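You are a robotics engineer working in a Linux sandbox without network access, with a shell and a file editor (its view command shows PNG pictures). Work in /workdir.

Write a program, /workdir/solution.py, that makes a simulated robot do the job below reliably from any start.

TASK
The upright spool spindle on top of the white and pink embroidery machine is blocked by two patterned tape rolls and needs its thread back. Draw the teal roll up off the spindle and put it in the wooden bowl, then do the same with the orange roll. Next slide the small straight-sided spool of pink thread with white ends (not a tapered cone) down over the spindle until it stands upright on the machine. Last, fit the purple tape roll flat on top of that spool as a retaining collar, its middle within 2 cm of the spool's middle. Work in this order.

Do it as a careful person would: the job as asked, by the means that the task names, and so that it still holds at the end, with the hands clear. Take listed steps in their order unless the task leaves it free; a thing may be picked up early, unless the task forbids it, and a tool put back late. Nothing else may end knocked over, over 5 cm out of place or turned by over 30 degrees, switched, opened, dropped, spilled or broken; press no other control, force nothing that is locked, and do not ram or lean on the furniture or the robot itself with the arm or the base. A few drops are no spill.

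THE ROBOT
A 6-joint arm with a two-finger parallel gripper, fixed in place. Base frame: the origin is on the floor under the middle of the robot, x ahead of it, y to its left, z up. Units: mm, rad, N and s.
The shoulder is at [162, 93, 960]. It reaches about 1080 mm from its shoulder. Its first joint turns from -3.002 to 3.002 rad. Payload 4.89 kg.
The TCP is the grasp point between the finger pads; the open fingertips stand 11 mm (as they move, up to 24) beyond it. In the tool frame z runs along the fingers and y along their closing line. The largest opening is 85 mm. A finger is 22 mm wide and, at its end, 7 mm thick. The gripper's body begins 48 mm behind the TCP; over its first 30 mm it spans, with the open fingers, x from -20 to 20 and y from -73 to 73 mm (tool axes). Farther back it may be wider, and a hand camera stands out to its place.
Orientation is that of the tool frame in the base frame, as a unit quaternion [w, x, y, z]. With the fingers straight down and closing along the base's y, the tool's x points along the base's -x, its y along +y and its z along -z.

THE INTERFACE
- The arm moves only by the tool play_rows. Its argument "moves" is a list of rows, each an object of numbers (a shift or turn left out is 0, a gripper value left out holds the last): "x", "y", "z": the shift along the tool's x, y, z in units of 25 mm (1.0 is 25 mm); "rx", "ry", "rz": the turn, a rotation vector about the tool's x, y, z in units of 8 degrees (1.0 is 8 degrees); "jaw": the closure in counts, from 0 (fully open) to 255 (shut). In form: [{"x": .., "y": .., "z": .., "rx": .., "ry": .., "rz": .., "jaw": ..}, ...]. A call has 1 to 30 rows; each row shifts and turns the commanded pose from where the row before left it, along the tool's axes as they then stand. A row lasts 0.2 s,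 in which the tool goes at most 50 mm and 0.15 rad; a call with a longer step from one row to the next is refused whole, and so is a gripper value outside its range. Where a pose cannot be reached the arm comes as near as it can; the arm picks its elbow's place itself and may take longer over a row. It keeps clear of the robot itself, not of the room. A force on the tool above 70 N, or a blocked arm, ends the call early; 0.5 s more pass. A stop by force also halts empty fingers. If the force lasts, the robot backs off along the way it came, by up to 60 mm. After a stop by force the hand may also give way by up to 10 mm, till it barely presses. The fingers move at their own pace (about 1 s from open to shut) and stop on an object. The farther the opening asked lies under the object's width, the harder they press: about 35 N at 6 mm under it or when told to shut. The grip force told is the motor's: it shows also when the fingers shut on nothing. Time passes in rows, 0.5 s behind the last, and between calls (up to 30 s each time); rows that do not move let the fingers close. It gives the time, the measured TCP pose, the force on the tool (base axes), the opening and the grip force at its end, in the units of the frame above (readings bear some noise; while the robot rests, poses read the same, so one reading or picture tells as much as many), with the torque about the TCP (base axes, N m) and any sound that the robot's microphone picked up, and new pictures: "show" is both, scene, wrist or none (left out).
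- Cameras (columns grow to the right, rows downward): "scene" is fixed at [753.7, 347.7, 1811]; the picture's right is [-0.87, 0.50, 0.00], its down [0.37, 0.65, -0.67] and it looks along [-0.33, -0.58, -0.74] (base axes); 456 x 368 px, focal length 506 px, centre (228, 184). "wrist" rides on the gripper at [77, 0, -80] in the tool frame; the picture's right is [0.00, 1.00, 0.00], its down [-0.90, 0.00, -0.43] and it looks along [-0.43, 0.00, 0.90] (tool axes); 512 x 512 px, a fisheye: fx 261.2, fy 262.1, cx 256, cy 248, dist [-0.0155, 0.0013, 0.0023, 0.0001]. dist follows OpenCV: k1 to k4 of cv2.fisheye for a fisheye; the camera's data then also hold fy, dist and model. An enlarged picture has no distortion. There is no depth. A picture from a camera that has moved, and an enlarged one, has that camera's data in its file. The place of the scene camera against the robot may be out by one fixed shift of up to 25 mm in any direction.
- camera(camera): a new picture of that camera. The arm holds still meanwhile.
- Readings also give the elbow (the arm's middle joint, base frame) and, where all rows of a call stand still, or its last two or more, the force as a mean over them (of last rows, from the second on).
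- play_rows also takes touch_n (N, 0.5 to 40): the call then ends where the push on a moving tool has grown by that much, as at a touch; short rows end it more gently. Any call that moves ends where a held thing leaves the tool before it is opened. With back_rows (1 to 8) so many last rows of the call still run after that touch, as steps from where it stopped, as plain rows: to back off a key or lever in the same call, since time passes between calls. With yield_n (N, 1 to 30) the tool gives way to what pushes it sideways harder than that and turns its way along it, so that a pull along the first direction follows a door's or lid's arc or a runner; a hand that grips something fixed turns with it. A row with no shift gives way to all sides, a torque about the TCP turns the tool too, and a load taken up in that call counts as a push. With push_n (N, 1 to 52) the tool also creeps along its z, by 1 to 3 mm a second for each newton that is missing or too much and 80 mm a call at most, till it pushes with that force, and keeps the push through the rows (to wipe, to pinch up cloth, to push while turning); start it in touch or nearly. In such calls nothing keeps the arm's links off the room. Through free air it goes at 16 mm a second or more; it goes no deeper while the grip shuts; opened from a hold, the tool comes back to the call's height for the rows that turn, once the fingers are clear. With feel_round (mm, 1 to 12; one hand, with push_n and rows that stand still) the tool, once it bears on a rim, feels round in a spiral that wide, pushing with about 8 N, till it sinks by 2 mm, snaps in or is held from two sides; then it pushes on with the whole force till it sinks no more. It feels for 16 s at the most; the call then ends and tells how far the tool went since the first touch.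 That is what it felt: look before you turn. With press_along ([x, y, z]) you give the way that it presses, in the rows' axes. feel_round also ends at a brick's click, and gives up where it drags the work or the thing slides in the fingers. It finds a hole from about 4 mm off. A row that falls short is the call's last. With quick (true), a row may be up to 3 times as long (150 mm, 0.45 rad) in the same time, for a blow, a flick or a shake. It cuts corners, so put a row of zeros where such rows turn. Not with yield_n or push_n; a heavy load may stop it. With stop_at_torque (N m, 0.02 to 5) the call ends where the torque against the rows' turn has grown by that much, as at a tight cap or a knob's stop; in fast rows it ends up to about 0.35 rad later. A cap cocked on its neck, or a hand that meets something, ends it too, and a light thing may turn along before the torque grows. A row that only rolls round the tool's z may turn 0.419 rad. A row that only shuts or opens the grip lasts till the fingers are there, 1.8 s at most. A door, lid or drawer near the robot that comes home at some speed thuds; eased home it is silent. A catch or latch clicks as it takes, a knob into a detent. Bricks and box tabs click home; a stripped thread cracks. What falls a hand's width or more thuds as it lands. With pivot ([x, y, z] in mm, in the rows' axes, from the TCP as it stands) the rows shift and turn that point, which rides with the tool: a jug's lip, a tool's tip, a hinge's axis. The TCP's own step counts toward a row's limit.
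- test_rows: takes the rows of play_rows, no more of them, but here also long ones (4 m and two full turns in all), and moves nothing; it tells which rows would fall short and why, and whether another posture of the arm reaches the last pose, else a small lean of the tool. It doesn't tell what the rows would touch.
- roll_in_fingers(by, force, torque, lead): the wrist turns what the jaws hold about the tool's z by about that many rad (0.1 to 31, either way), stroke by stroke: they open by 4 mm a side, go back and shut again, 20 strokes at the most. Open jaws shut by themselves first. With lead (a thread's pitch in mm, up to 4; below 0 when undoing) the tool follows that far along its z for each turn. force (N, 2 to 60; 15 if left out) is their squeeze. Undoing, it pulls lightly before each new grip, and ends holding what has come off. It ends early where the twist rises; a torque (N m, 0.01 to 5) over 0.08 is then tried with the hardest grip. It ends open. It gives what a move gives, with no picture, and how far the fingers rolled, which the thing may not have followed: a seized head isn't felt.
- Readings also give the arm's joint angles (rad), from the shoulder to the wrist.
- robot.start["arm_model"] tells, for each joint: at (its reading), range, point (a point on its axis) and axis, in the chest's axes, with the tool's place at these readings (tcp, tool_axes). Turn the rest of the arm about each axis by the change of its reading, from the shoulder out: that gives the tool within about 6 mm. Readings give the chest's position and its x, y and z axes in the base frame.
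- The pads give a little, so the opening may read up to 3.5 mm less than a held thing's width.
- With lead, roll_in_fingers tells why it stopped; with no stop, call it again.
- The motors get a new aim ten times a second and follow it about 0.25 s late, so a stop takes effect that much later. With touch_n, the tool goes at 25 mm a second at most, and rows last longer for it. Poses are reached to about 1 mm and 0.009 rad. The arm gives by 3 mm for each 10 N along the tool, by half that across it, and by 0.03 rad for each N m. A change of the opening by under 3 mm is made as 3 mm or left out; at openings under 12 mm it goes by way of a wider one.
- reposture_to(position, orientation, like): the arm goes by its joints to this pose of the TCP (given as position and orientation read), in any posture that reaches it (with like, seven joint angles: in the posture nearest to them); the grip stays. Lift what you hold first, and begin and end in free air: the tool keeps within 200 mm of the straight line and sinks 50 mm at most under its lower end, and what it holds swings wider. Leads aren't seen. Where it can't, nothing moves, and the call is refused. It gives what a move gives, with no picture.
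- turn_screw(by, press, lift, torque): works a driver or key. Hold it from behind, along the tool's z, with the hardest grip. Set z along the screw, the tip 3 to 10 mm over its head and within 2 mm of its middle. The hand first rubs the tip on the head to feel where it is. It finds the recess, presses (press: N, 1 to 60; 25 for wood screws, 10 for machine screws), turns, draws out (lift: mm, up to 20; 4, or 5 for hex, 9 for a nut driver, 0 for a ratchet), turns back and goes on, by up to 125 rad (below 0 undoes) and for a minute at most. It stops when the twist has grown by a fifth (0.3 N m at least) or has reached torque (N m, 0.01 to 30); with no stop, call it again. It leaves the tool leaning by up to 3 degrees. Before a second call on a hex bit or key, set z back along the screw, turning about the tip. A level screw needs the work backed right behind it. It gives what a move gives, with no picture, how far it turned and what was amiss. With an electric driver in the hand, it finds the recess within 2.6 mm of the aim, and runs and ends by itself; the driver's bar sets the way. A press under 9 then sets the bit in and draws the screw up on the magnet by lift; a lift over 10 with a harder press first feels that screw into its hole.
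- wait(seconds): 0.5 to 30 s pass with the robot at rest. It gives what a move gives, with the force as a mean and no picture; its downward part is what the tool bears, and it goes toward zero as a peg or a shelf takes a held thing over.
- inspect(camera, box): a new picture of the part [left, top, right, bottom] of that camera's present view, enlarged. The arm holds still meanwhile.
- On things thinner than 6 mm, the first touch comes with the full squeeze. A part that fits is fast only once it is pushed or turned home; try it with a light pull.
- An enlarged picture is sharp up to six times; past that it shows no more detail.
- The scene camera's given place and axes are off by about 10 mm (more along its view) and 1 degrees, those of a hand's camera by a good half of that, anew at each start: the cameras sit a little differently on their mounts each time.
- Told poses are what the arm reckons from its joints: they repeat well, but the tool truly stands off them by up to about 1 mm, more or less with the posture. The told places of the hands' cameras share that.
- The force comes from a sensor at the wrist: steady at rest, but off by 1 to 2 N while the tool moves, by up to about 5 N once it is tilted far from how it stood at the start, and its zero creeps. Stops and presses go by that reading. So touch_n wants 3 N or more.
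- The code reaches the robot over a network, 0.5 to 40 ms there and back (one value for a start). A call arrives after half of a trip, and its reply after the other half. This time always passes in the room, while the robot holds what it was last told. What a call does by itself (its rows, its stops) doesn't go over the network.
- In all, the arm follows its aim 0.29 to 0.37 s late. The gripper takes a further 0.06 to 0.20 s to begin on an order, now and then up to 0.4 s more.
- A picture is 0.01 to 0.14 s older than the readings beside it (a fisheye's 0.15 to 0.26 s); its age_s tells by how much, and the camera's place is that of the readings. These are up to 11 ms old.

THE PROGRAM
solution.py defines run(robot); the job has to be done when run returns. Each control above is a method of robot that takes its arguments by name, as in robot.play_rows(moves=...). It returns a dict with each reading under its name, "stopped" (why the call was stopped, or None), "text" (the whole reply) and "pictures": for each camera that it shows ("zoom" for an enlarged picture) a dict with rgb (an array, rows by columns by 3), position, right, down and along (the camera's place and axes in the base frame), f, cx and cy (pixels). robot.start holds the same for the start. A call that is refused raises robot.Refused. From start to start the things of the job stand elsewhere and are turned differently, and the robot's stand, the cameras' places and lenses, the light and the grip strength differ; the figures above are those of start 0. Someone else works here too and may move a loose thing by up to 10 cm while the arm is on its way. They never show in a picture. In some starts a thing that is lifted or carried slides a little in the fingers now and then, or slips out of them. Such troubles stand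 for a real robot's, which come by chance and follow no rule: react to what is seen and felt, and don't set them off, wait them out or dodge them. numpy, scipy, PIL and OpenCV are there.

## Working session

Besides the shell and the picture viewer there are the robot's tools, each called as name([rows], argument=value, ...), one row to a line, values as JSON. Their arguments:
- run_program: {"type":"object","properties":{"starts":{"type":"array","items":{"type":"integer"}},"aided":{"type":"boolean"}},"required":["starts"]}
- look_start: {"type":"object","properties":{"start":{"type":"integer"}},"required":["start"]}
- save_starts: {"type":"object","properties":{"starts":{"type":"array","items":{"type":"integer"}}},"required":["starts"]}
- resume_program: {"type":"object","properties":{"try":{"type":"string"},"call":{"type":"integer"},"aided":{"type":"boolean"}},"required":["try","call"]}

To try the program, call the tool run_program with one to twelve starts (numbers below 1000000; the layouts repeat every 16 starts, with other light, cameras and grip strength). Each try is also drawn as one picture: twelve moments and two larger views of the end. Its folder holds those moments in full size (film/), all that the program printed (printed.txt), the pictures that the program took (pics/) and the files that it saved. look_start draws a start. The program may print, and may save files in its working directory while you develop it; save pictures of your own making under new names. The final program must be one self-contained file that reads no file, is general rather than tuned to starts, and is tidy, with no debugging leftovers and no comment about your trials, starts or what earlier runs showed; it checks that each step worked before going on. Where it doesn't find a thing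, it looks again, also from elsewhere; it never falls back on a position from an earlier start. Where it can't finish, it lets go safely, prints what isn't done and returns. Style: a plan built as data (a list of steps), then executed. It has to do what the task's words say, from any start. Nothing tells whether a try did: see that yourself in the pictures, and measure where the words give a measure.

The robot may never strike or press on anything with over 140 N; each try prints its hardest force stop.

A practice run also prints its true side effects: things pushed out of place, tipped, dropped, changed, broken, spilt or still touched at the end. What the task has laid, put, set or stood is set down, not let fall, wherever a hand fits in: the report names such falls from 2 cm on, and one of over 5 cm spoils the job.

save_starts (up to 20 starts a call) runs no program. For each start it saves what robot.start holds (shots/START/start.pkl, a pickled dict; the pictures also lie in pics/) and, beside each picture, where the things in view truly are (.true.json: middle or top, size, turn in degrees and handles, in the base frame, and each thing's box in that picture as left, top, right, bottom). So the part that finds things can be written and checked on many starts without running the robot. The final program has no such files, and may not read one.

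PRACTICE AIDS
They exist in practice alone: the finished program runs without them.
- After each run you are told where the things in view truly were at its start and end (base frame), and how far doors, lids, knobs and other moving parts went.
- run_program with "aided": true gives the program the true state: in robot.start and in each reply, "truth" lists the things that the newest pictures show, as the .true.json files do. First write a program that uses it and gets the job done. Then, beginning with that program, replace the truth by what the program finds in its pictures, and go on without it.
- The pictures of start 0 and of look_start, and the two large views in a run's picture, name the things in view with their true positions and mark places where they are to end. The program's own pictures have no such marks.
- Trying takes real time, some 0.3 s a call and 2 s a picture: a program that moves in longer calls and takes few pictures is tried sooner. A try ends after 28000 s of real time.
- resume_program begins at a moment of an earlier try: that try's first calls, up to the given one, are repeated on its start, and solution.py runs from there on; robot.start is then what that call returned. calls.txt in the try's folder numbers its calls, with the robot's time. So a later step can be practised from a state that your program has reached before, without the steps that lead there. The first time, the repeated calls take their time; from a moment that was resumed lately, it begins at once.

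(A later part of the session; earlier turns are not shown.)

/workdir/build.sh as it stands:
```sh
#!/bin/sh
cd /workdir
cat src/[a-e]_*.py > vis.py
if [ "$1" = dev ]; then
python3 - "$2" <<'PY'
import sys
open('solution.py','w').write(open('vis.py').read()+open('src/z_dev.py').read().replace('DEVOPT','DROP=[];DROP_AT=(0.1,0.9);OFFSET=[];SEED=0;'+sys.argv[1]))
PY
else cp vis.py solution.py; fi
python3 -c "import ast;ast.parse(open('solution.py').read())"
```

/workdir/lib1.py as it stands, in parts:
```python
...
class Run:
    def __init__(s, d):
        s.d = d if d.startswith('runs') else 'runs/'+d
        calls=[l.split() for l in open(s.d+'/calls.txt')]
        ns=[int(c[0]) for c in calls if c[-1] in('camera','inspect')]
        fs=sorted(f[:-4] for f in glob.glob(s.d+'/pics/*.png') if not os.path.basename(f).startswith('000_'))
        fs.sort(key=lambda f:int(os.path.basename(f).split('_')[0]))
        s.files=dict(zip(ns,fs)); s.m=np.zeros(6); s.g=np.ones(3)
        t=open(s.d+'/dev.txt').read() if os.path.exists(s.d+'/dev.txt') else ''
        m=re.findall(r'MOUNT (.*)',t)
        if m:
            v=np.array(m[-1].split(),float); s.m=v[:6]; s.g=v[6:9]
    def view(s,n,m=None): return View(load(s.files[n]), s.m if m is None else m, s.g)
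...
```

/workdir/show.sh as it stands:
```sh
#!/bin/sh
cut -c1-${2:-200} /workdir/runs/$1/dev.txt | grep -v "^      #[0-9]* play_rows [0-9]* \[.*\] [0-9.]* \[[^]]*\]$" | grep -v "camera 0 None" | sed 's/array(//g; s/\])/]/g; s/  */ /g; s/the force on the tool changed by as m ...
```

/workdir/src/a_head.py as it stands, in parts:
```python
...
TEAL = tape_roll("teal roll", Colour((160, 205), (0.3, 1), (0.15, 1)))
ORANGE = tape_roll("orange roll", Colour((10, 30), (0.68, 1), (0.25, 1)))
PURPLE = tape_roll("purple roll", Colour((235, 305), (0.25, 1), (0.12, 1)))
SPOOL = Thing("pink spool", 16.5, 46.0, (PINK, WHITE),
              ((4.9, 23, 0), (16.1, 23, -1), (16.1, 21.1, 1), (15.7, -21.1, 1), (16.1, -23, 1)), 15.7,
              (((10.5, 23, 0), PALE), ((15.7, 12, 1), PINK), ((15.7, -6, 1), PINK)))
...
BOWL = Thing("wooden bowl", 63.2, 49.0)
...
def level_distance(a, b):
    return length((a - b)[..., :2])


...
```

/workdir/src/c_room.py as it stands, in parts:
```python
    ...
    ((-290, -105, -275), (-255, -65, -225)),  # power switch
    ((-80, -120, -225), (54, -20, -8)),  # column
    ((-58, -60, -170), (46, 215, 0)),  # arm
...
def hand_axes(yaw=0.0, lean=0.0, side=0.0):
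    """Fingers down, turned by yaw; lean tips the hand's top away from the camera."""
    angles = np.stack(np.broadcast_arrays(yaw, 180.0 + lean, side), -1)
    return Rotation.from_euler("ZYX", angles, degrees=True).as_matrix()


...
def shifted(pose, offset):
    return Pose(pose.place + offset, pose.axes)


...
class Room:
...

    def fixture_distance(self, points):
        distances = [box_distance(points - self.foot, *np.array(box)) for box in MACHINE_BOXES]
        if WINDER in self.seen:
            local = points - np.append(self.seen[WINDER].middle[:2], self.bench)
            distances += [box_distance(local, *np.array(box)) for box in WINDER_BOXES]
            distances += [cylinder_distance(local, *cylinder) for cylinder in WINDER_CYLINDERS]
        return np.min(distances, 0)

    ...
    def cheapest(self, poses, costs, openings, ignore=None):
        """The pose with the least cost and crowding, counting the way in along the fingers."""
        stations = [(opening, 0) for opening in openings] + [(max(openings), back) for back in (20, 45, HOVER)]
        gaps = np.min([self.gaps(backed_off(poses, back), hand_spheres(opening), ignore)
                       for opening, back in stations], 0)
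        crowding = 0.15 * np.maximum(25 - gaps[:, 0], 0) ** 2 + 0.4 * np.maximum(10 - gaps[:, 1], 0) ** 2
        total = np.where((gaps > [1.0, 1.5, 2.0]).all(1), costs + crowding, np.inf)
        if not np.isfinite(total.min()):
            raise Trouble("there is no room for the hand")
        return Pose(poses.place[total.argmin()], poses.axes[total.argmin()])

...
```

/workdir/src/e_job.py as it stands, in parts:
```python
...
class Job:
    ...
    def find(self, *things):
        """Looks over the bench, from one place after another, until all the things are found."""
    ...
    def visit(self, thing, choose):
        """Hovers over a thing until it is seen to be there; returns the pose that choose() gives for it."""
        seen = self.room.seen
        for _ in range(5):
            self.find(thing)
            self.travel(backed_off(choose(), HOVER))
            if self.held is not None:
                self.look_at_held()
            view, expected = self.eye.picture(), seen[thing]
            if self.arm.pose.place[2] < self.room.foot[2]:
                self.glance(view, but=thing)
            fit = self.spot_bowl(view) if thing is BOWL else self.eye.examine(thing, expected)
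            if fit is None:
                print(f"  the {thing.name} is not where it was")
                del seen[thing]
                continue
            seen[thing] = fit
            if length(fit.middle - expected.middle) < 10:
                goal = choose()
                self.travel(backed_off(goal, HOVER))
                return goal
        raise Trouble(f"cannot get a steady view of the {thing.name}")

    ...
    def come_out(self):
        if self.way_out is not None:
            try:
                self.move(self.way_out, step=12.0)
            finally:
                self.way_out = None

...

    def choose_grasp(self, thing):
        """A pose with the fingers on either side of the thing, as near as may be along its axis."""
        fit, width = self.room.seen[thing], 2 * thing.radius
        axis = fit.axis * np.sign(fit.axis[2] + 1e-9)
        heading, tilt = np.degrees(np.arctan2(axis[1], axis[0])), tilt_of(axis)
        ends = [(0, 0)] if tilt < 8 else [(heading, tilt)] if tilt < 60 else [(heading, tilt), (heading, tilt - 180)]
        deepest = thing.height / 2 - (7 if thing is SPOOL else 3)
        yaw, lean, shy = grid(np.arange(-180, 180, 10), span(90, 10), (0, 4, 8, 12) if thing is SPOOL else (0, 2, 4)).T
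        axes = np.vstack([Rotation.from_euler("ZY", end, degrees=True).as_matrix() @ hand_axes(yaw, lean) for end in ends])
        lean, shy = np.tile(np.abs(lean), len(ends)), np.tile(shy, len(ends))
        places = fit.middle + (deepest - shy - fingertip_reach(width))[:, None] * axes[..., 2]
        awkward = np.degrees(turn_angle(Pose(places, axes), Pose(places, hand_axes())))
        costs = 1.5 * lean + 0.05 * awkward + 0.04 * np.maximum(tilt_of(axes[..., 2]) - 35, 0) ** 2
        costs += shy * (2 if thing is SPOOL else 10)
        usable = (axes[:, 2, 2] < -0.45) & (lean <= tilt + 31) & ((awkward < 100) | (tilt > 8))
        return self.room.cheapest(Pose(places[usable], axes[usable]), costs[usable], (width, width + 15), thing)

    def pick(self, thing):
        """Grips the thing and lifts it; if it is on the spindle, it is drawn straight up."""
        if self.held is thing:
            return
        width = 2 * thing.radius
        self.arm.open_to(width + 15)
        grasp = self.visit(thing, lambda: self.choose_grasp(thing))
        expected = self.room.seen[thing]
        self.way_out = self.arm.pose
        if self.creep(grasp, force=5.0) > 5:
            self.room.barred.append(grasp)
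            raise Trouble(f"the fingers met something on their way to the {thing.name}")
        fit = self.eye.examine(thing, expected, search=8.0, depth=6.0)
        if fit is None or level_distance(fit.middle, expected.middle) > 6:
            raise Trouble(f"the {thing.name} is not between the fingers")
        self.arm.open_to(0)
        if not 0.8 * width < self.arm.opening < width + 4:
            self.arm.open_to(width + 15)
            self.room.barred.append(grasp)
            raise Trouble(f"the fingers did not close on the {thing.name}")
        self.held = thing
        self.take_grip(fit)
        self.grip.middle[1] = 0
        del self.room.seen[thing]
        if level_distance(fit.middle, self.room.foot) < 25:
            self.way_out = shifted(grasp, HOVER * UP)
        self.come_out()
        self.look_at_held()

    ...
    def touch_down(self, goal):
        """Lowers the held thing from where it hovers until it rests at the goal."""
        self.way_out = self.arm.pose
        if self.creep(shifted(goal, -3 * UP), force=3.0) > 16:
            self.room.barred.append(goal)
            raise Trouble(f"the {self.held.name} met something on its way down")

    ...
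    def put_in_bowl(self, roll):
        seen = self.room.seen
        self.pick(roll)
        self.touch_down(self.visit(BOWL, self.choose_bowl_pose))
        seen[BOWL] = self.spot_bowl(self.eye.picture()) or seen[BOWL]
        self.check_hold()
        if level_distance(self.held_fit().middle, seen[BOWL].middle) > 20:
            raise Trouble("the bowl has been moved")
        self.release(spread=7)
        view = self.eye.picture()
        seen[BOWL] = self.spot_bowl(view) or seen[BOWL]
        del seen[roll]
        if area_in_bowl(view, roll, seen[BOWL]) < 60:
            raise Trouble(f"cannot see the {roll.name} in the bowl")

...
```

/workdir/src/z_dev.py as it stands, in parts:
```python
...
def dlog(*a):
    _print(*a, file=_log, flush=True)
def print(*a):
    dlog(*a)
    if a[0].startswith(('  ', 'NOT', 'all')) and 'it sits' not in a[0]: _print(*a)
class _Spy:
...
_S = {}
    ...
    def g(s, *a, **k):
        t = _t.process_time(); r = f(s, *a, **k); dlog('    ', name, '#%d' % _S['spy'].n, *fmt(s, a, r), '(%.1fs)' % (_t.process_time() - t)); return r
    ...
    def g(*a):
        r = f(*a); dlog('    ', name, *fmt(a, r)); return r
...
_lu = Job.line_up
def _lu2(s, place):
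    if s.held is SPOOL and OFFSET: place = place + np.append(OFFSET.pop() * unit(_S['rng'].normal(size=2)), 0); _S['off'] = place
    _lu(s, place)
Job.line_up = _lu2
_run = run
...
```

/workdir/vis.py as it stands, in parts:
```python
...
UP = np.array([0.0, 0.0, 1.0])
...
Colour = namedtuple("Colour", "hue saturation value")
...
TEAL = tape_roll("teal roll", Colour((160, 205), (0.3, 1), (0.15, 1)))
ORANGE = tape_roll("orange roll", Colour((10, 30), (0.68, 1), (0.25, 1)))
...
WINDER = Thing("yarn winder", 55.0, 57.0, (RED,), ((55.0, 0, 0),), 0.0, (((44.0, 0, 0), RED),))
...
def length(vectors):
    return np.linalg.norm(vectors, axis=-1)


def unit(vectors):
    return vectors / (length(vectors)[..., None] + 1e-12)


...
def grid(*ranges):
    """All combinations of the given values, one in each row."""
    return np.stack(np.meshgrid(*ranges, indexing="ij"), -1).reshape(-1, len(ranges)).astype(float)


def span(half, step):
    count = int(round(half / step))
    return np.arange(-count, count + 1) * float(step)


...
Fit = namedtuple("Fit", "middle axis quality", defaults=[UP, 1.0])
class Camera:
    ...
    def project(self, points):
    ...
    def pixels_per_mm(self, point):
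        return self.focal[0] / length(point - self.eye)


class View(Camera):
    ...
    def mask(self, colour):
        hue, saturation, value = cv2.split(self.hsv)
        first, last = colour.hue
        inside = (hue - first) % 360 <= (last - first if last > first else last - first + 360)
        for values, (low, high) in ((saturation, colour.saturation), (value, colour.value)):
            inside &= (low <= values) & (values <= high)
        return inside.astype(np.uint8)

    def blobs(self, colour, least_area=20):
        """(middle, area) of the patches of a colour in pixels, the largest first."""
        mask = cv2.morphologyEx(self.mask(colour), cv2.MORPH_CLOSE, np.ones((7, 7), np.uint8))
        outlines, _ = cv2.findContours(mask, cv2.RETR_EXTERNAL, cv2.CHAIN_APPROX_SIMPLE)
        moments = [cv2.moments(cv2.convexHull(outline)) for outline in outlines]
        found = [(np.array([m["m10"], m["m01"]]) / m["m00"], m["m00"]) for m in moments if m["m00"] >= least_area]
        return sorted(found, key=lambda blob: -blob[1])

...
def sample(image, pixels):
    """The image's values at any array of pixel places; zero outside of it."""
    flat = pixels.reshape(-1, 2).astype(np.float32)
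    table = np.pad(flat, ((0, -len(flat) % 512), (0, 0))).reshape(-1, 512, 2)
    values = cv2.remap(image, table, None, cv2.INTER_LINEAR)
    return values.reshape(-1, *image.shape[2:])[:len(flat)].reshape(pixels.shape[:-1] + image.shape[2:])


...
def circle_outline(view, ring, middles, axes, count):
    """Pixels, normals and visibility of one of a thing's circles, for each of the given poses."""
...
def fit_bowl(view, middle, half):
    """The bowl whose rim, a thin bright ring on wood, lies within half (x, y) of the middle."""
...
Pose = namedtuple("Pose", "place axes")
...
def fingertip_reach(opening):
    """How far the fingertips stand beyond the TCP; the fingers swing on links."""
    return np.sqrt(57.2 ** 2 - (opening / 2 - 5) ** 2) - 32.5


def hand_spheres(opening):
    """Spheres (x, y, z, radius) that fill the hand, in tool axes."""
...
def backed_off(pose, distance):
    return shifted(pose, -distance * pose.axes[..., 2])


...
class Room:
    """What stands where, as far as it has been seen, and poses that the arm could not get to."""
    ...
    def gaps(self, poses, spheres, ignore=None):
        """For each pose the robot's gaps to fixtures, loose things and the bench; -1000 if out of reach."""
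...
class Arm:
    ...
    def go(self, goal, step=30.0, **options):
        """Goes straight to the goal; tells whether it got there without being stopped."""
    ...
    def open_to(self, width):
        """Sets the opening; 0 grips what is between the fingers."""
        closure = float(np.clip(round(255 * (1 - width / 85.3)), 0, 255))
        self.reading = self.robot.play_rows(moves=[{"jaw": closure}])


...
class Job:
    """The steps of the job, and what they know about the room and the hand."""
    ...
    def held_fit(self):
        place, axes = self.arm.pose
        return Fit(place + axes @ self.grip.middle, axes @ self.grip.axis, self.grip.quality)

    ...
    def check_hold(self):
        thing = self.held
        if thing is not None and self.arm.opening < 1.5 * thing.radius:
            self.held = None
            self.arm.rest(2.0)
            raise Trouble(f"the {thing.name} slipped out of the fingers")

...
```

View /workdir/m.png

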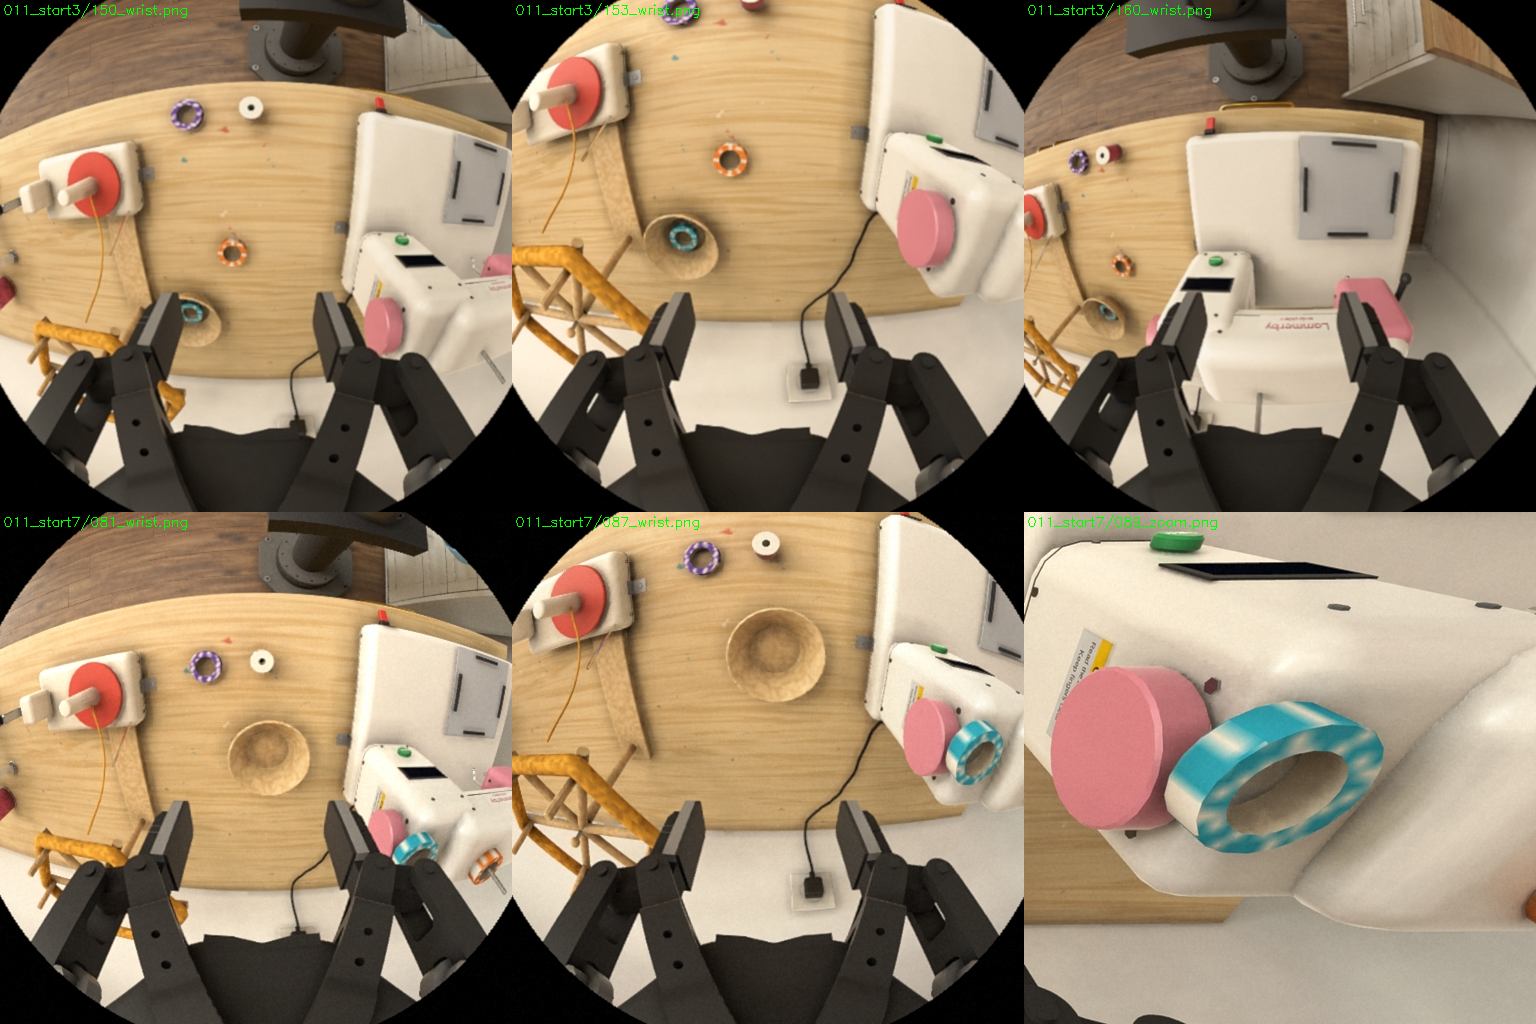

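```bash
cd /workdir && cat > t.py <<'E'
from lib1 import *
R=Run('011_start3')
ks=[k for k in R.files if R.files[k].endswith(('150_wrist','153_wrist','160_wrist'))]
for k in ks:
    v=R.view(k); P=np.array([623,-228,894.5])
    p,_,_=circle_outline(v,(20,0,0),P[None],UP[None],24)
    h=sample(v.hsv,p)[0]
    print(k,'hue',np.round(np.sort(h[:,0]))[::3],'sat',np.sort(h[:,1])[::3],'val',np.sort(h[:,2])[::4])
    p,_,_=circle_outline(v,(50,-15,0),P[None],UP[None],24)
    h=sample(v.hsv,p)[0]
    print('  wood hue',np.round(np.sort(h[:,0]))[::3],'sat',np.sort(h[:,1])[::3])
    print([(np.round(b[0]),round(b[1])) for b in v.blobs(ORANGE.cues[0])][:8], v.project(P), (v.pixels_per_mm(P)*25)**2*np.pi)
E
python3 t.py
```

```text
125 hue [24. 25. 25. 25. 26. 26. 27. 27.] sat [0.24 0.33 0.43 0.48 0.5  0.58 0.65 0.67] val [0.75 0.78 0.8  0.81 0.82 0.85]
  wood hue [37. 37. 38. 38. 38. 38. 38. 38.] sat [0.27 0.29 0.3  0.3  0.31 0.32 0.32 0.34]
[(array([ 94., 208.]), 68)] [232.24 254.4 ] 662.5003068791049
128 hue [24. 25. 25. 25. 26. 26. 26. 27.] sat [0.21 0.3  0.45 0.52 0.56 0.62 0.7  0.71] val [0.78 0.8  0.81 0.81 0.83 0.86]
  wood hue [36. 37. 37. 38. 38. 38. 38. 39.] sat [0.26 0.28 0.29 0.3  0.31 0.31 0.32 0.34]
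[(array([230., 154.]), 25)] [218.12 160.87] 908.3707712671936
134 hue [24. 25. 25. 25. 26. 26. 27. 28.] sat [0.32 0.35 0.41 0.45 0.47 0.5  0.55 0.6 ] val [0.71 0.74 0.77 0.78 0.8  0.81]
  wood hue [36. 37. 38. 38. 38. 38. 38. 38.] sat [0.27 0.29 0.3  0.3  0.32 0.32 0.33 0.34]
[] [ 97.06 267.03] 378.2225708393542
```

```bash
cd /workdir && cat > t.py <<'E'
from lib1 import *
import sys
cols=[Colour((10,30),(0.68,1),(0.25,1)),Colour((12,29),(0.5,1),(0.25,1)),Colour((12,29),(0.42,1),(0.45,1)),Colour((12,31),(0.45,1),(0.45,1))]
for d in sorted(glob.glob('runs/00[789]_*')+glob.glob('runs/01*')):
    R=Run(d)
    if not R.m.any(): continue
    t=open(d+'/dev.txt').read()
    ws=[k for k in R.files if R.files[k].endswith('wrist')]
    v=R.view(ws[1])
    b=fit_bowl(v,np.array([700,-300,929.]),(295,260))
    out=[]
    off=grid(span(60,1),span(60,1),[0]); off=off[length(off)<60]
    # views of the empty bowl and with teal only
    for k in ws[1:6]:
        v=R.view(k)
        if v.eye[2]>1240 and k!=ws[1]: continue
        out.append([int(sample(v.mask(c),v.project(b.middle+off)).sum()) for c in cols])
    # orange on spindle
    zs=[k for k in R.files if R.files[k].endswith('zoom')]
    hs=[]
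    for k in zs[3:5]:
        v=R.view(k); m=v.mask(Colour((5,40),(0.65,1),(0.3,1)))>0
        if m.sum()>100: hs.append(np.percentile(v.hsv[m][:,0],[10,50,90]).round())
    print(d[5:],R.g.round(2),out[:4],hs[:1])
E
python3 t.py
```

```text
007_start0 [0.86 0.9  1.  ] [[0, 0, 0, 0], [0, 0, 0, 0], [1500, 1970, 2143, 2152], [0, 3, 2, 0]] [array([24., 24., 26.])]
007_start15 [0.85 0.89 0.97] [[0, 0, 0, 0], [0, 0, 0, 0]] [array([23., 24., 26.])]
007_start2 [0.88 0.94 1.  ] [[0, 0, 0, 0], [0, 0, 0, 0], [873, 1322, 1445, 1457], [489, 941, 813, 785]] [array([23., 25., 26.])]
007_start3 [0.8  0.88 1.  ] [[0, 0, 0, 0], [0, 0, 0, 0], [1723, 2372, 2386, 2412], [0, 0, 0, 0]] [array([24., 25., 26.])]
007_start4 [0.9  0.94 1.  ] [[0, 0, 0, 4], [0, 0, 0, 0], [1147, 1700, 1829, 1895], [467, 1009, 827, 802]] [array([23., 24., 25.])]
008_start21 [1. 1. 1.] [[0, 0, 0, 2], [0, 0, 0, 0], [0, 0, 0, 0], [1180, 1707, 1918, 1857]] [array([22., 24., 25.])]
008_start22 [0.93 0.99 1.09] [[0, 0, 0, 0], [0, 0, 0, 0], [0, 0, 0, 0], [1305, 1876, 1959, 1919]] [array([24., 25., 27.])]
008_start23 [0.95 1.   1.06] [[0, 0, 2, 22], [0, 0, 0, 13], [0, 0, 0, 5], [0, 0, 0, 0]] [array([23., 24., 26.])]
008_start24 [1.01 0.99 1.  ] [[0, 0, 0, 0], [0, 0, 0, 0], [0, 0, 0, 0], [980, 1472, 1621, 1632]] [array([23., 24., 26.])]
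008_start25 [0.9  0.99 1.12] [[0, 0, 0, 0], [0, 0, 0, 0], [0, 0, 0, 0], [1033, 1583, 1596, 1584]] [array([24., 25., 26.])]
008_start26 [0.93 1.   1.08] [[0, 0, 0, 0], [0, 0, 0, 0], [0, 0, 0, 0], [810, 1300, 1400, 1348]] [array([23., 25., 26.])]
008_start27 [0.94 1.   1.06] [[0, 0, 0, 0], [0, 0, 0, 0], [0, 0, 0, 0], [0, 0, 0, 0]] [array([23., 25., 26.])]
008_start30 [0.97 0.99 1.04] [[0, 0, 0, 0], [0, 0, 0, 0], [0, 0, 0, 0], [1510, 2113, 2325, 2311]] [array([23., 24., 26.])]
008_start31 [0.9  0.99 1.13] [[0, 0, 0, 0], [0, 0, 0, 0], [0, 0, 0, 0], [754, 1025, 936, 954]] [array([24., 25., 27.])]
009_start24 [1.01 0.99 1.  ] [[0, 0, 0, 0], [0, 0, 0, 0], [0, 0, 0, 0], [0, 0, 0, 0]] [array([23., 24., 26.])]
009_start26 [0.93 1.   1.08] [[0, 0, 0, 1], [0, 0, 0, 0], [0, 0, 0, 0], [0, 0, 0, 0]] [array([23., 25., 26.])]
009_start29 [0.9  0.99 1.14] [[0, 0, 0, 1], [0, 0, 0, 0], [0, 0, 0, 0], [0, 0, 0, 0]] [array([23., 25., 26.])]
010_start1 [0.99 0.97 1.04] [[0, 0, 0, 0], [0, 0, 0, 0], [0, 0, 0, 0], [0, 0, 0, 0]] [array([23., 25., 26.])]
010_start2 [0.94 1.   1.07] [[0, 0, 0, 0], [0, 0, 0, 1], [0, 0, 0, 0], [0, 0, 0, 0]] [array([23., 25., 26.])]
010_start4 [0.95 0.99 1.06] [[0, 0, 0, 0], [0, 0, 0, 0], [0, 0, 0, 0], [0, 0, 0, 0]] [array([23., 25., 26.])]
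011_start0 [0.94 0.98 1.09] [[0, 0, 0, 0], [0, 0, 0, 0]] [array([23., 25., 26.])]
011_start3 [0.91 0.99 1.13] [[0, 0, 0, 0], [0, 0, 0, 0], [0, 0, 0, 0]] [array([23., 25., 26.])]
011_start6 [0.94 0.99 1.08] [[0, 0, 0, 0], [0, 0, 0, 0]] [array([23., 24., 26.])]
011_start7 [0.91 0.99 1.12] [[0, 0, 0, 0]] [array([23., 25., 27.])]
```

```bash
cd /workdir && python3 - <<'E'
import re
def sub(f,a,b,n=1):
    s=open(f).read(); assert s.count(a)>=1,(f,a); open(f,'w').write(s.replace(a,b) if n==0 else s.replace(a,b,n))
sub('src/a_head.py','Colour((10, 30), (0.68, 1), (0.25, 1))','Colour((14, 29), (0.42, 1), (0.33, 1))')
sub('src/c_room.py','((-80, -120, -225), (54, -20, -8)),  # column','((-80, -120, -225), (54, -20, -24)),  # column')
sub('src/c_room.py','''    def fixture_distance(self, points):''','''    def in_bowl(self, thing):
        if thing not in self.seen or BOWL not in self.seen:
            return False
        place, rim = self.seen[thing].middle, self.seen[BOWL].middle
        return level_distance(place, rim) < BOWL.radius - thing.radius and place[2] < rim[2] + thing.height

    def fixture_distance(self, points):''')
E='src/e_job.py'
sub(E,'''    def choose_grasp(self, thing):
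        """A pose with the fingers on either side of the thing, as near as may be along its axis."""''','''    def choose_grasp(self, thing, opening):
        """A pose with the fingers on either side of the thing, as near as may be along its axis."""''')
sub(E,'''        yaw, lean, shy = grid(np.arange(-180, 180, 10), span(90, 10), (0, 4, 8, 12) if thing is SPOOL else (0, 2, 4)).T
        axes = np.vstack([Rotation.from_euler("ZY", end, degrees=True).as_matrix() @ hand_axes(yaw, lean) for end in ends])
''','''        yaw, lean, shy = grid(np.arange(-180, 180, 10), span(90, 10), np.arange(4) * (4 if thing is SPOOL else 2)).T
        frames = Rotation.from_euler("ZY", ends, degrees=True).as_matrix()
        axes = np.vstack([frame @ hand_axes(yaw, lean) for frame in frames])
''')
sub(E,'costs[usable], (width, width + 15), thing)','costs[usable], (width, opening), thing)')
sub(E,'''        width = 2 * thing.radius
        self.arm.open_to(width + 15)
        grasp = self.visit(thing, lambda: self.choose_grasp(thing))
''','''        self.find(thing)
        width = 2 * thing.radius
        opening = width + (7 if self.room.in_bowl(thing) else 15)
        self.come_out()
        self.arm.open_to(opening)
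        grasp = self.visit(thing, lambda: self.choose_grasp(thing, opening))
''')
sub(E,'''            self.arm.open_to(width + 15)
            self.room.barred''','''            self.arm.open_to(opening)
            self.room.barred''')
sub(E,'''        self.pick(roll)
        self.touch_down(self.visit(BOWL''','''        try:
            self.pick(roll)
        except Trouble:
            if not self.room.in_bowl(roll):
                raise
            print(f"  the {roll.name} has fallen into the bowl, and stays as it lies")
            return
        self.touch_down(self.visit(BOWL''')
E
sed -n '/def find(self/,/def glance/p' src/e_job.py; ./build.sh dev "DROP=['teal','orange'];DROP_AT=(0.93,0.999);SEED=3;OFFSET=[3.5]"
```

```text
    def find(self, *things):
        """Looks over the bench, from one place after another, until all the things are found."""
        seen = self.room.seen
        for pose in poses_from(self.room.foot, BENCH_LOOKS):
            missing = [thing for thing in things if thing not in seen]
            if missing and self.room.gaps(pose, self.spheres()).min() > 8:
                self.travel(pose)
                view = self.eye.picture()
                fits = {thing: self.spot(view, thing) for thing in missing}
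                seen.update({thing: fit for thing, fit in fits.items() if fit is not None})
        if any(thing not in seen for thing in things):
            raise Trouble("cannot find the " + " or the ".join(thing.name for thing in things if thing not in seen))

    def glance(self, view, but):
```

run_program(starts=[5,10,12], aided=true)

```text
start 5: the program ran to its end; ended at 320 s after 208 calls; force stops 0; side effects: washi s5 was dropped, not set down; washi tape was let fall 10 cm into its place; picture: runs/012_start5/film.png
truly, at the start (base frame, mm): washi tape middle [630.0, -10.0, 1177.0], turned 90.0 degrees; bead bowl middle [586.0, -401.0, 906.0], turned 39.0 degrees; washi tape middle [630.0, -10.0, 1162.0], turned 90.0 degrees; embroidery thread spool middle [444.0, -196.0, 903.0], turned -27.0 degrees; embroidery machine spool pin top [630.0, -8.0, 1155.0], turned -90.0 degrees; washi tape middle [404.0, -374.0, 887.0], turned -45.0 degrees; embroidery machine handwheel middle [620.0, -140.0, 1090.0], turned to 0.0 degrees (shut 0.0, open 360.0); embroidery machine sew button middle [556.0, -78.0, 990.0], slid to -0.0 (shut 0.0, open 4.0); embroidery machine foot lever middle [575.0, 170.0, 1057.0], turned to 0.0 degrees (shut 0.0, open 50.0)
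truly, at the end (base frame, mm): washi tape middle [586.0, -394.0, 892.0], turned 68.0 degrees; bead bowl middle [587.0, -400.0, 906.0], turned 39.0 degrees; washi tape middle [584.0, -402.0, 907.0], turned 15.0 degrees; embroidery thread spool middle [629.0, -8.0, 1178.0], turned 23.0 degrees; embroidery machine spool pin top [630.0, -8.0, 1155.0], turned -90.0 degrees; washi tape middle [629.0, -8.0, 1208.0], turned -60.0 degrees; embroidery machine handwheel middle [620.0, -140.0, 1090.0], turned to 0.0 degrees (shut 0.0, open 360.0); embroidery machine sew button middle [556.0, -78.0, 990.0], slid to -0.0 (shut 0.0, open 4.0); embroidery machine power switch middle [365.0, -93.0, 903.0], turned to -25.0 degrees (shut -25.0, open 25.0); embroidery machine foot lever middle [575.0, 170.0, 1057.0], turned to 0.0 degrees (shut 0.0, open 50.0); embroidery machine hoop carriage middle [465.0, 122.0, 938.0], slid to 0.0 (shut -2.0, open 170.0)
truly, parts that move: embroidery machine handwheel turns from 0 (shut) to 360 (open) degrees: 0 at the start, 0 to 0 on the way, 0 at the end; embroidery machine sew button slides from 0 (shut) to 4 (open) mm: -0 at the start, -0 to -0 on the way, -0 at the end; embroidery machine foot lever turns from 0 (shut) to 50 (open) degrees: 0 at the start, 0 to 0 on the way, 0 at the end; embroidery machine hoop carriage slides from -2 (shut) to 170 (open) mm: 0 at the start, 0 to 0 on the way, 0 at the end; yarn winder swift turns from 0 (shut) to 360 (open) degrees: -0 at the start, -0 to -0 on the way, -0 at the end; yarn winder spindle turns from 0 (shut) to 360 (open) degrees: 0 at the start, 0 to 0 on the way, 0 at the end; embroidery machine power switch turns from -25 (shut) to 25 (open) degrees: -25 at the start, -25 to -25 on the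 way, -25 at the end; embroidery machine presser foot slides from 0 (shut) to 18 (open) mm: -0 at the start, -0 to -0 on the way, -0 at the end
  the teal roll slipped out of the fingers
  the teal roll has fallen into the bowl, and stays as it lies
  the orange roll slipped out of the fingers
all done

start 10: the program ran to its end; ended at 333 s after 229 calls; force stops 0; side effects: none; picture: runs/012_start10/film.png
truly, at the start (base frame, mm): washi tape middle [730.0, 90.0, 1177.0], turned 90.0 degrees; bead bowl middle [650.0, -169.0, 906.0], turned 178.0 degrees; washi tape middle [730.0, 90.0, 1162.0], turned 90.0 degrees; embroidery thread spool middle [456.0, -134.0, 903.0], turned -99.0 degrees; embroidery machine spool pin top [730.0, 92.0, 1155.0], turned -90.0 degrees; washi tape middle [518.0, -324.0, 887.0], turned -176.0 degrees
truly, at the end (base frame, mm): washi tape middle [651.0, -170.0, 892.0], turned 60.0 degrees; bead bowl middle [652.0, -170.0, 906.0], turned 178.0 degrees; washi tape middle [652.0, -171.0, 907.0], turned 99.0 degrees; embroidery thread spool middle [730.0, 93.0, 1178.0], turned -118.0 degrees; washi tape middle [729.0, 93.0, 1208.0], turned -120.0 degrees; embroidery machine handwheel middle [720.0, -40.0, 1090.0], turned to 0.0 degrees (shut 0.0, open 360.0); embroidery machine sew button middle [656.0, 22.0, 990.0], slid to -0.0 (shut 0.0, open 4.0); embroidery machine power switch middle [465.0, 7.0, 903.0], turned to -25.0 degrees (shut -25.0, open 25.0); embroidery machine foot lever middle [674.0, 270.0, 1057.0], turned to 0.0 degrees (shut 0.0, open 50.0); embroidery machine hoop carriage middle [565.0, 222.0, 938.0], slid to 0.0 (shut -2.0, open 170.0)
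truly, parts that move: embroidery machine handwheel turns from 0 (shut) to 360 (open) degrees: 0 at the start, 0 to 0 on the way, 0 at the end; embroidery machine foot lever turns from 0 (shut) to 50 (open) degrees: 0 at the start, 0 to 0 on the way, 0 at the end; embroidery machine sew button slides from 0 (shut) to 4 (open) mm: -0 at the start, -0 to -0 on the way, -0 at the end; embroidery machine hoop carriage slides from -2 (shut) to 170 (open) mm: 0 at the start, 0 to 0 on the way, 0 at the end; embroidery machine power switch turns from -25 (shut) to 25 (open) degrees: -25 at the start, -25 to -25 on the way, -25 at the end; yarn winder swift turns from 0 (shut) to 360 (open) degrees: -0 at the start, -0 to -0 on the way, -0 at the end; yarn winder spindle turns from 0 (shut) to 360 (open) degrees: 0 at the start, 0 to 0 on the way, 0 at the end; embroidery machine presser foot slides from 0 (shut) to 18 (open) mm: -0 at the start, -0 to -0 on the way, -0 at the end
  the teal roll slipped out of the fingers
  the orange roll slipped out of the fingers
all done

start 12: the program ran to its end; ended at 270 s after 183 calls; force stops 0; side effects: washi s5 was dropped, not set down; washi tape was let fall 10 cm into its place; picture: runs/012_start12/film.png
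truly, at the start (base frame, mm): washi tape middle [680.0, -10.0, 1177.0], turned 90.0 degrees; bead bowl middle [872.0, -334.0, 906.0], turned 150.0 degrees; washi tape middle [680.0, -10.0, 1162.0], turned 90.0 degrees; embroidery thread spool middle [506.0, -194.0, 903.0], turned 124.0 degrees; embroidery machine spool pin top [680.0, -8.0, 1155.0], turned -90.0 degrees; washi tape middle [471.0, -349.0, 887.0], turned -119.0 degrees
truly, at the end (base frame, mm): washi tape middle [883.0, -332.0, 892.0], turned 106.0 degrees; bead bowl middle [872.0, -334.0, 906.0], turned 150.0 degrees; washi tape middle [881.0, -327.0, 907.0], turned 22.0 degrees; embroidery thread spool middle [681.0, -9.0, 1178.0], turned 159.0 degrees; embroidery machine spool pin top [680.0, -8.0, 1155.0], turned -90.0 degrees; washi tape middle [681.0, -9.0, 1208.0], turned -120.0 degrees; embroidery machine handwheel middle [670.0, -140.0, 1090.0], turned to 0.0 degrees (shut 0.0, open 360.0); embroidery machine sew button middle [606.0, -78.0, 990.0], slid to -0.0 (shut 0.0, open 4.0); embroidery machine power switch middle [415.0, -93.0, 903.0], turned to -25.0 degrees (shut -25.0, open 25.0); embroidery machine foot lever middle [625.0, 170.0, 1057.0], turned to 0.0 degrees (shut 0.0, open 50.0); embroidery machine hoop carriage middle [515.0, 122.0, 938.0], slid to 0.0 (shut -2.0, open 170.0); thread spool middle [894.0, -102.0, 1453.0], turned -85.0 degrees
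truly, parts that move: embroidery machine handwheel turns from 0 (shut) to 360 (open) degrees: 0 at the start, 0 to 0 on the way, 0 at the end; embroidery machine foot lever turns from 0 (shut) to 50 (open) degrees: 0 at the start, 0 to 0 on the way, 0 at the end; embroidery machine sew button slides from 0 (shut) to 4 (open) mm: -0 at the start, -0 to -0 on the way, -0 at the end; embroidery machine hoop carriage slides from -2 (shut) to 170 (open) mm: 0 at the start, 0 to 0 on the way, 0 at the end; yarn winder swift turns from 0 (shut) to 360 (open) degrees: -0 at the start, -0 to -0 on the way, -0 at the end; yarn winder spindle turns from 0 (shut) to 360 (open) degrees: 0 at the start, 0 to 0 on the way, 0 at the end; embroidery machine power switch turns from -25 (shut) to 25 (open) degrees: -25 at the start, -25 to -25 on the way, -25 at the end; embroidery machine needle bar slides from -1 (shut) to 21 (open) mm: -0 at the start, -0 to -0 on the way, -0 at the end
  the teal roll slipped out of the fingers
  the teal roll has fallen into the bowl, and stays as it lies
  the orange roll slipped out of the fingers
  the orange roll has fallen into the bowl, and stays as it lies
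all done
```

```bash
cd /workdir && for s in 5 12; do echo == $s; ./show.sh 012_start$s 170 | sed -n '/DEV DROP teal/,/put the orange/p' | head -20; done; echo; for s in 5 10 12; do ./show.sh 012_start$s 230 | sed -n '/slide the pink/,/fit the purple/p' | tail -12; done
```

```text
== 5
DEV DROP teal roll [ 581.6 -367.2 1003. ]
 the teal roll slipped out of the fingers
 truth ( tape, [585.0, -391.0, 892.0], 0)
 identify #70 teal roll [ 584.6 -394.2 889. ] ([ 583.9, -392.2, 891.7], 0.3, 0.99)
 the teal roll has fallen into the bowl, and stays as it lies
put the orange roll in the bowl
== 12
DEV DROP teal roll [ 831.4 -316.9 1002.9]
 the teal roll slipped out of the fingers
 truth ( tape, [883.0, -332.0, 892.0], 180)
 identify #74 teal roll [ 883.3 -335.7 887.9] ([ 882.3, -333.7, 890.7], 0.4, 0.96)
 the teal roll has fallen into the bowl, and stays as it lies
put the orange roll in the bowl

 look_at_held #160 [ 0.4 -0.9 9.8] -0.5 0.87 [ 630.1 -10.5 1252.9]
 truth (spool, [626.0, -7.0, 1240.0], 0)
 look_at_held #163 [ 0.3 -1. 9.6] -0.5 0.83 [ 626.6 -8.8 1239.1]
 #164 play_rows 22 [627.0, -8.0, 1241.7] 30.4 [0.4, -0.6, 0.6] stopped in row 5: TOUCH
 truth (spool, [626.0, -7.0, 1233.0], 1)
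 look_at_held #167 [ 0.3 -0.6 10. ] -0.3 0.84 [ 626.7 -8.6 1231.7]
 #168 play_rows 3 [629.8, -9.0, 1186.5] 30.4 [1.0, -0.5, 1.0] the tool went since the first touch: [3.1, -1.2, -54.9] stopped in row 3: it sank and bears again, or is held from two sides; the commanded pose is now the measure
 truth (spool, [629.0, -8.0, 1178.0], 0)
 look_at_held #170 [ 0. -0.9 9.6] -0.4 0.82 [ 629.6 -9.9 1176.9]
 examine #175 pink spool [ 630. -9.2 1177.7] ([ 629.2, -9.9, 1177.6], 0.0, 0.8)
 it sits 1.1 mm off the spindles axis, tilted by 0.0 degrees
fit the purple roll on top of the spool
 look_at_held #180 [-0.9 -0.3 8. ] 0.7 0.87 [ 730.5 91.7 1254.8]
 truth (spool, [732.0, 95.0, 1239.0], 0)
 look_at_held #186 [-0.9 -0. 8.2] 0.6 0.81 [ 733.1 95.4 1238.3]
 #187 play_rows 22 [731.8, 94.5, 1240.3] 31.6 [0.7, 0.0, -0.4] stopped in row 5: TOUCH
 truth (spool, [732.0, 94.0, 1233.0], 0)
 look_at_held #190 [-0.9 -0.1 7.7] 0.6 0.83 [ 732.7 94.4 1232.6]
 #191 play_rows 3 [730.5, 93.1, 1185.3] 31.6 [1.5, -0.4, 0.1] the tool went since the first touch: [-1.3, -1.3, -55.0] stopped in row 3: it sank and bears again, or is held from two sides; the commanded pose is now the measur
 truth (spool, [730.0, 93.0, 1178.0], 0)
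 look_at_held #193 [-1. 0.1 7.7] 0.2 0.72 [ 731.3 93.2 1177.6]
 examine #198 pink spool [ 730.4 92.7 1178.1] ([ 730. , 93.6, 1178.5], 0.1, 0.78)
 it sits 1.0 mm off the spindles axis, tilted by 0.1 degrees
fit the purple roll on top of the spool
 look_at_held #137 [ 1.4 -0.5 9.6] -2.0 0.84 [ 679.2 -9.3 1253. ]
 truth (spool, [681.0, -4.0, 1239.0], 0)
 look_at_held #140 [ 1.4 -0.5 9.2] -2.0 0.85 [ 681.5 -5.8 1238.3]
 #141 play_rows 22 [682.3, -6.4, 1241.0] 30.7 [-0.2, -0.3, 0.9] stopped in row 5: TOUCH
 truth (spool, [681.0, -6.0, 1233.0], 0)
 look_at_held #144 [ 1.6 -0.7 9.5] -2.0 0.83 [ 681. -7. 1231.4]
 #145 play_rows 3 [682.1, -9.3, 1186.2] 30.7 [-0.1, -0.3, 1.4] the tool went since the first touch: [0.0, -2.9, -55.0] stopped in row 3: it sank and bears again, or is held from two sides; the commanded pose is now the measur
 truth (spool, [681.0, -9.0, 1178.0], 0)
 look_at_held #147 [ 1.4 -0.8 9.7] -2.3 0.79 [ 681. -10. 1176.5]
 examine #152 pink spool [ 679.7 -9.1 1177. ] ([ 680.6, -10. , 1177.2], 0.1, 0.79)
 it sits 1.2 mm off the spindles axis, tilted by 0.1 degrees
fit the purple roll on top of the spool
```

```bash
cd /workdir && grep -h -E "spot_winder" runs/012_start5/dev.txt runs/012_start12/dev.txt | cut -c1-100; cat > t.py <<'E'
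from vis import *
np.set_printoptions(precision=1,suppress=True,linewidth=200)
class J(Job):
    def __init__(s): pass
for foot,bowl,roll in (((630,-10,1155),(586,-401),(584,-392)),((680,-10,1155),(872,-334),(882,-333)),((630,90,1155),(755,-317),(760,-310)),((630,-10,1155),(619,-410),(615,-418))):
    j=J(); j.room=Room(np.array(foot,float)); r=j.room
    r.seen[WINDER]=Fit(r.foot+[-150,-538,57-275]); r.seen[BOWL]=Fit(np.array([*bowl,929.])); r.seen[TEAL]=Fit(np.array([*roll,892.]))
    yaw,lean,side,shy=grid(np.arange(-180,180,10),span(50,5),[0,-8,8],[0,2,4,6]).T
    axes=hand_axes(yaw,lean,side)
    places=r.seen[TEAL].middle+(4.5-shy-fingertip_reach(50))[:,None]*axes[...,2]
    P=Pose(places,axes)
    g=np.min([r.gaps(backed_off(P,b),hand_spheres(o),TEAL) for o,b in ((50,0),(57,0),(57,20),(57,45),(57,75))],0)
    ok=(g[:,0]>1)&(g[:,2]>2)
    print(foot,ok.sum())
    for lim in (31,41,51):
      for sd in (1,9):
        m=ok&(np.abs(lean)<lim)&(np.abs(side)<sd)
        if m.any():
            k=np.argmax(np.where(m,g[:,1],-99)); print('  ',lim,sd,yaw[k],lean[k],side[k],shy[k],g[k])
E
python3 t.py
```

```text
     spot_winder #38 (array([ 478.6, -548.5,  936.7]), 0.0, 0.97) (0.1s)
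     spot_winder #38 (array([ 527.4, -548.4,  936. ]), 0.0, 0.94) (0.1s)
(630, -10, 1155) 2756
   31 1 -80.0 5.0 0.0 6.0 [ 8.3  1.8 12.8]
   31 9 -80.0 5.0 0.0 6.0 [ 8.3  1.8 12.8]
   41 1 -80.0 5.0 0.0 6.0 [ 8.3  1.8 12.8]
   41 9 -80.0 5.0 0.0 6.0 [ 8.3  1.8 12.8]
   51 1 -80.0 5.0 0.0 6.0 [ 8.3  1.8 12.8]
   51 9 -80.0 5.0 0.0 6.0 [ 8.3  1.8 12.8]
(680, -10, 1155) 792
   31 1 0.0 -20.0 0.0 6.0 [ 6.   2.6 10.6]
   31 9 0.0 -20.0 0.0 6.0 [ 6.   2.6 10.6]
   41 1 0.0 -20.0 0.0 6.0 [ 6.   2.6 10.6]
   41 9 0.0 -20.0 0.0 6.0 [ 6.   2.6 10.6]
   51 1 0.0 -20.0 0.0 6.0 [ 6.   2.6 10.6]
   51 9 0.0 -20.0 0.0 6.0 [ 6.   2.6 10.6]
(630, 90, 1155) 271
   31 1 -100.0 -30.0 0.0 6.0 [ 9.2 -5.   9.1]
   31 9 -100.0 -30.0 0.0 6.0 [ 9.2 -5.   9.1]
   41 1 -100.0 -30.0 0.0 6.0 [ 9.2 -5.   9.1]
   41 9 -100.0 -30.0 0.0 6.0 [ 9.2 -5.   9.1]
   51 1 -100.0 -30.0 0.0 6.0 [ 9.2 -5.   9.1]
   51 9 -100.0 -30.0 0.0 6.0 [ 9.2 -5.   9.1]
(630, -10, 1155) 1044
   31 1 -120.0 -20.0 0.0 6.0 [ 7.5  3.  10.6]
   31 9 -120.0 -20.0 0.0 6.0 [ 7.5  3.  10.6]
   41 1 -120.0 -20.0 0.0 6.0 [ 7.5  3.  10.6]
   41 9 -120.0 -20.0 0.0 6.0 [ 7.5  3.  10.6]
   51 1 -120.0 -20.0 0.0 6.0 [ 7.5  3.  10.6]
   51 9 -120.0 -20.0 0.0 6.0 [ 7.5  3.  10.6]
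```

```bash
cd /workdir && python3 - <<'E'
def sub(f,a,b,n=1):
    s=open(f).read(); assert s.count(a)>=1,(f,a); open(f,'w').write(s.replace(a,b) if n==0 else s.replace(a,b,n))
sub('src/c_room.py','(gaps > [1.0, 1.5, 2.0])','(gaps > [1.0, 0.0, 2.0])')
sub('build.sh','DROP=[];','DROP=[];DROP2=[];')
sub('src/z_dev.py','''    _lu(s, place)
Job.line_up = _lu2''','''    if s.held.name.split()[0] in DROP2:
        DROP2.remove(s.held.name.split()[0]); _lu(s, place + np.append(_S['rng'].uniform(0, 9) * unit(_S['rng'].normal(size=2)), _S['rng'].uniform(0, 15))); _fall(s)
    _lu(s, place)
Job.line_up = _lu2
def _fall(s):
    dlog('DEV DROP2', s.held.name, s.held_fit().middle)
    s.arm.open_to(s.arm.opening + 12); s.arm.go(shifted(s.arm.pose, 45 * UP)); s.arm.open_to(0); s.check_hold()
_co = Job.come_out
def _co2(s):
    if s.held in (TEAL, ORANGE) and s.held.name.split()[0] in DROP2 and s.way_out is not None:
        DROP2.remove(s.held.name.split()[0]); s.arm.go(shifted(s.arm.pose, np.append(_S['rng'].uniform(-8, 8, 2), _S['rng'].uniform(20, 60)))); s.way_out = None; _fall(s)
    _co(s)
Job.come_out = _co2''')
E
./build.sh dev "DROP2=['teal','orange','pink','purple'];SEED=4"
```

```text
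(no output)
```

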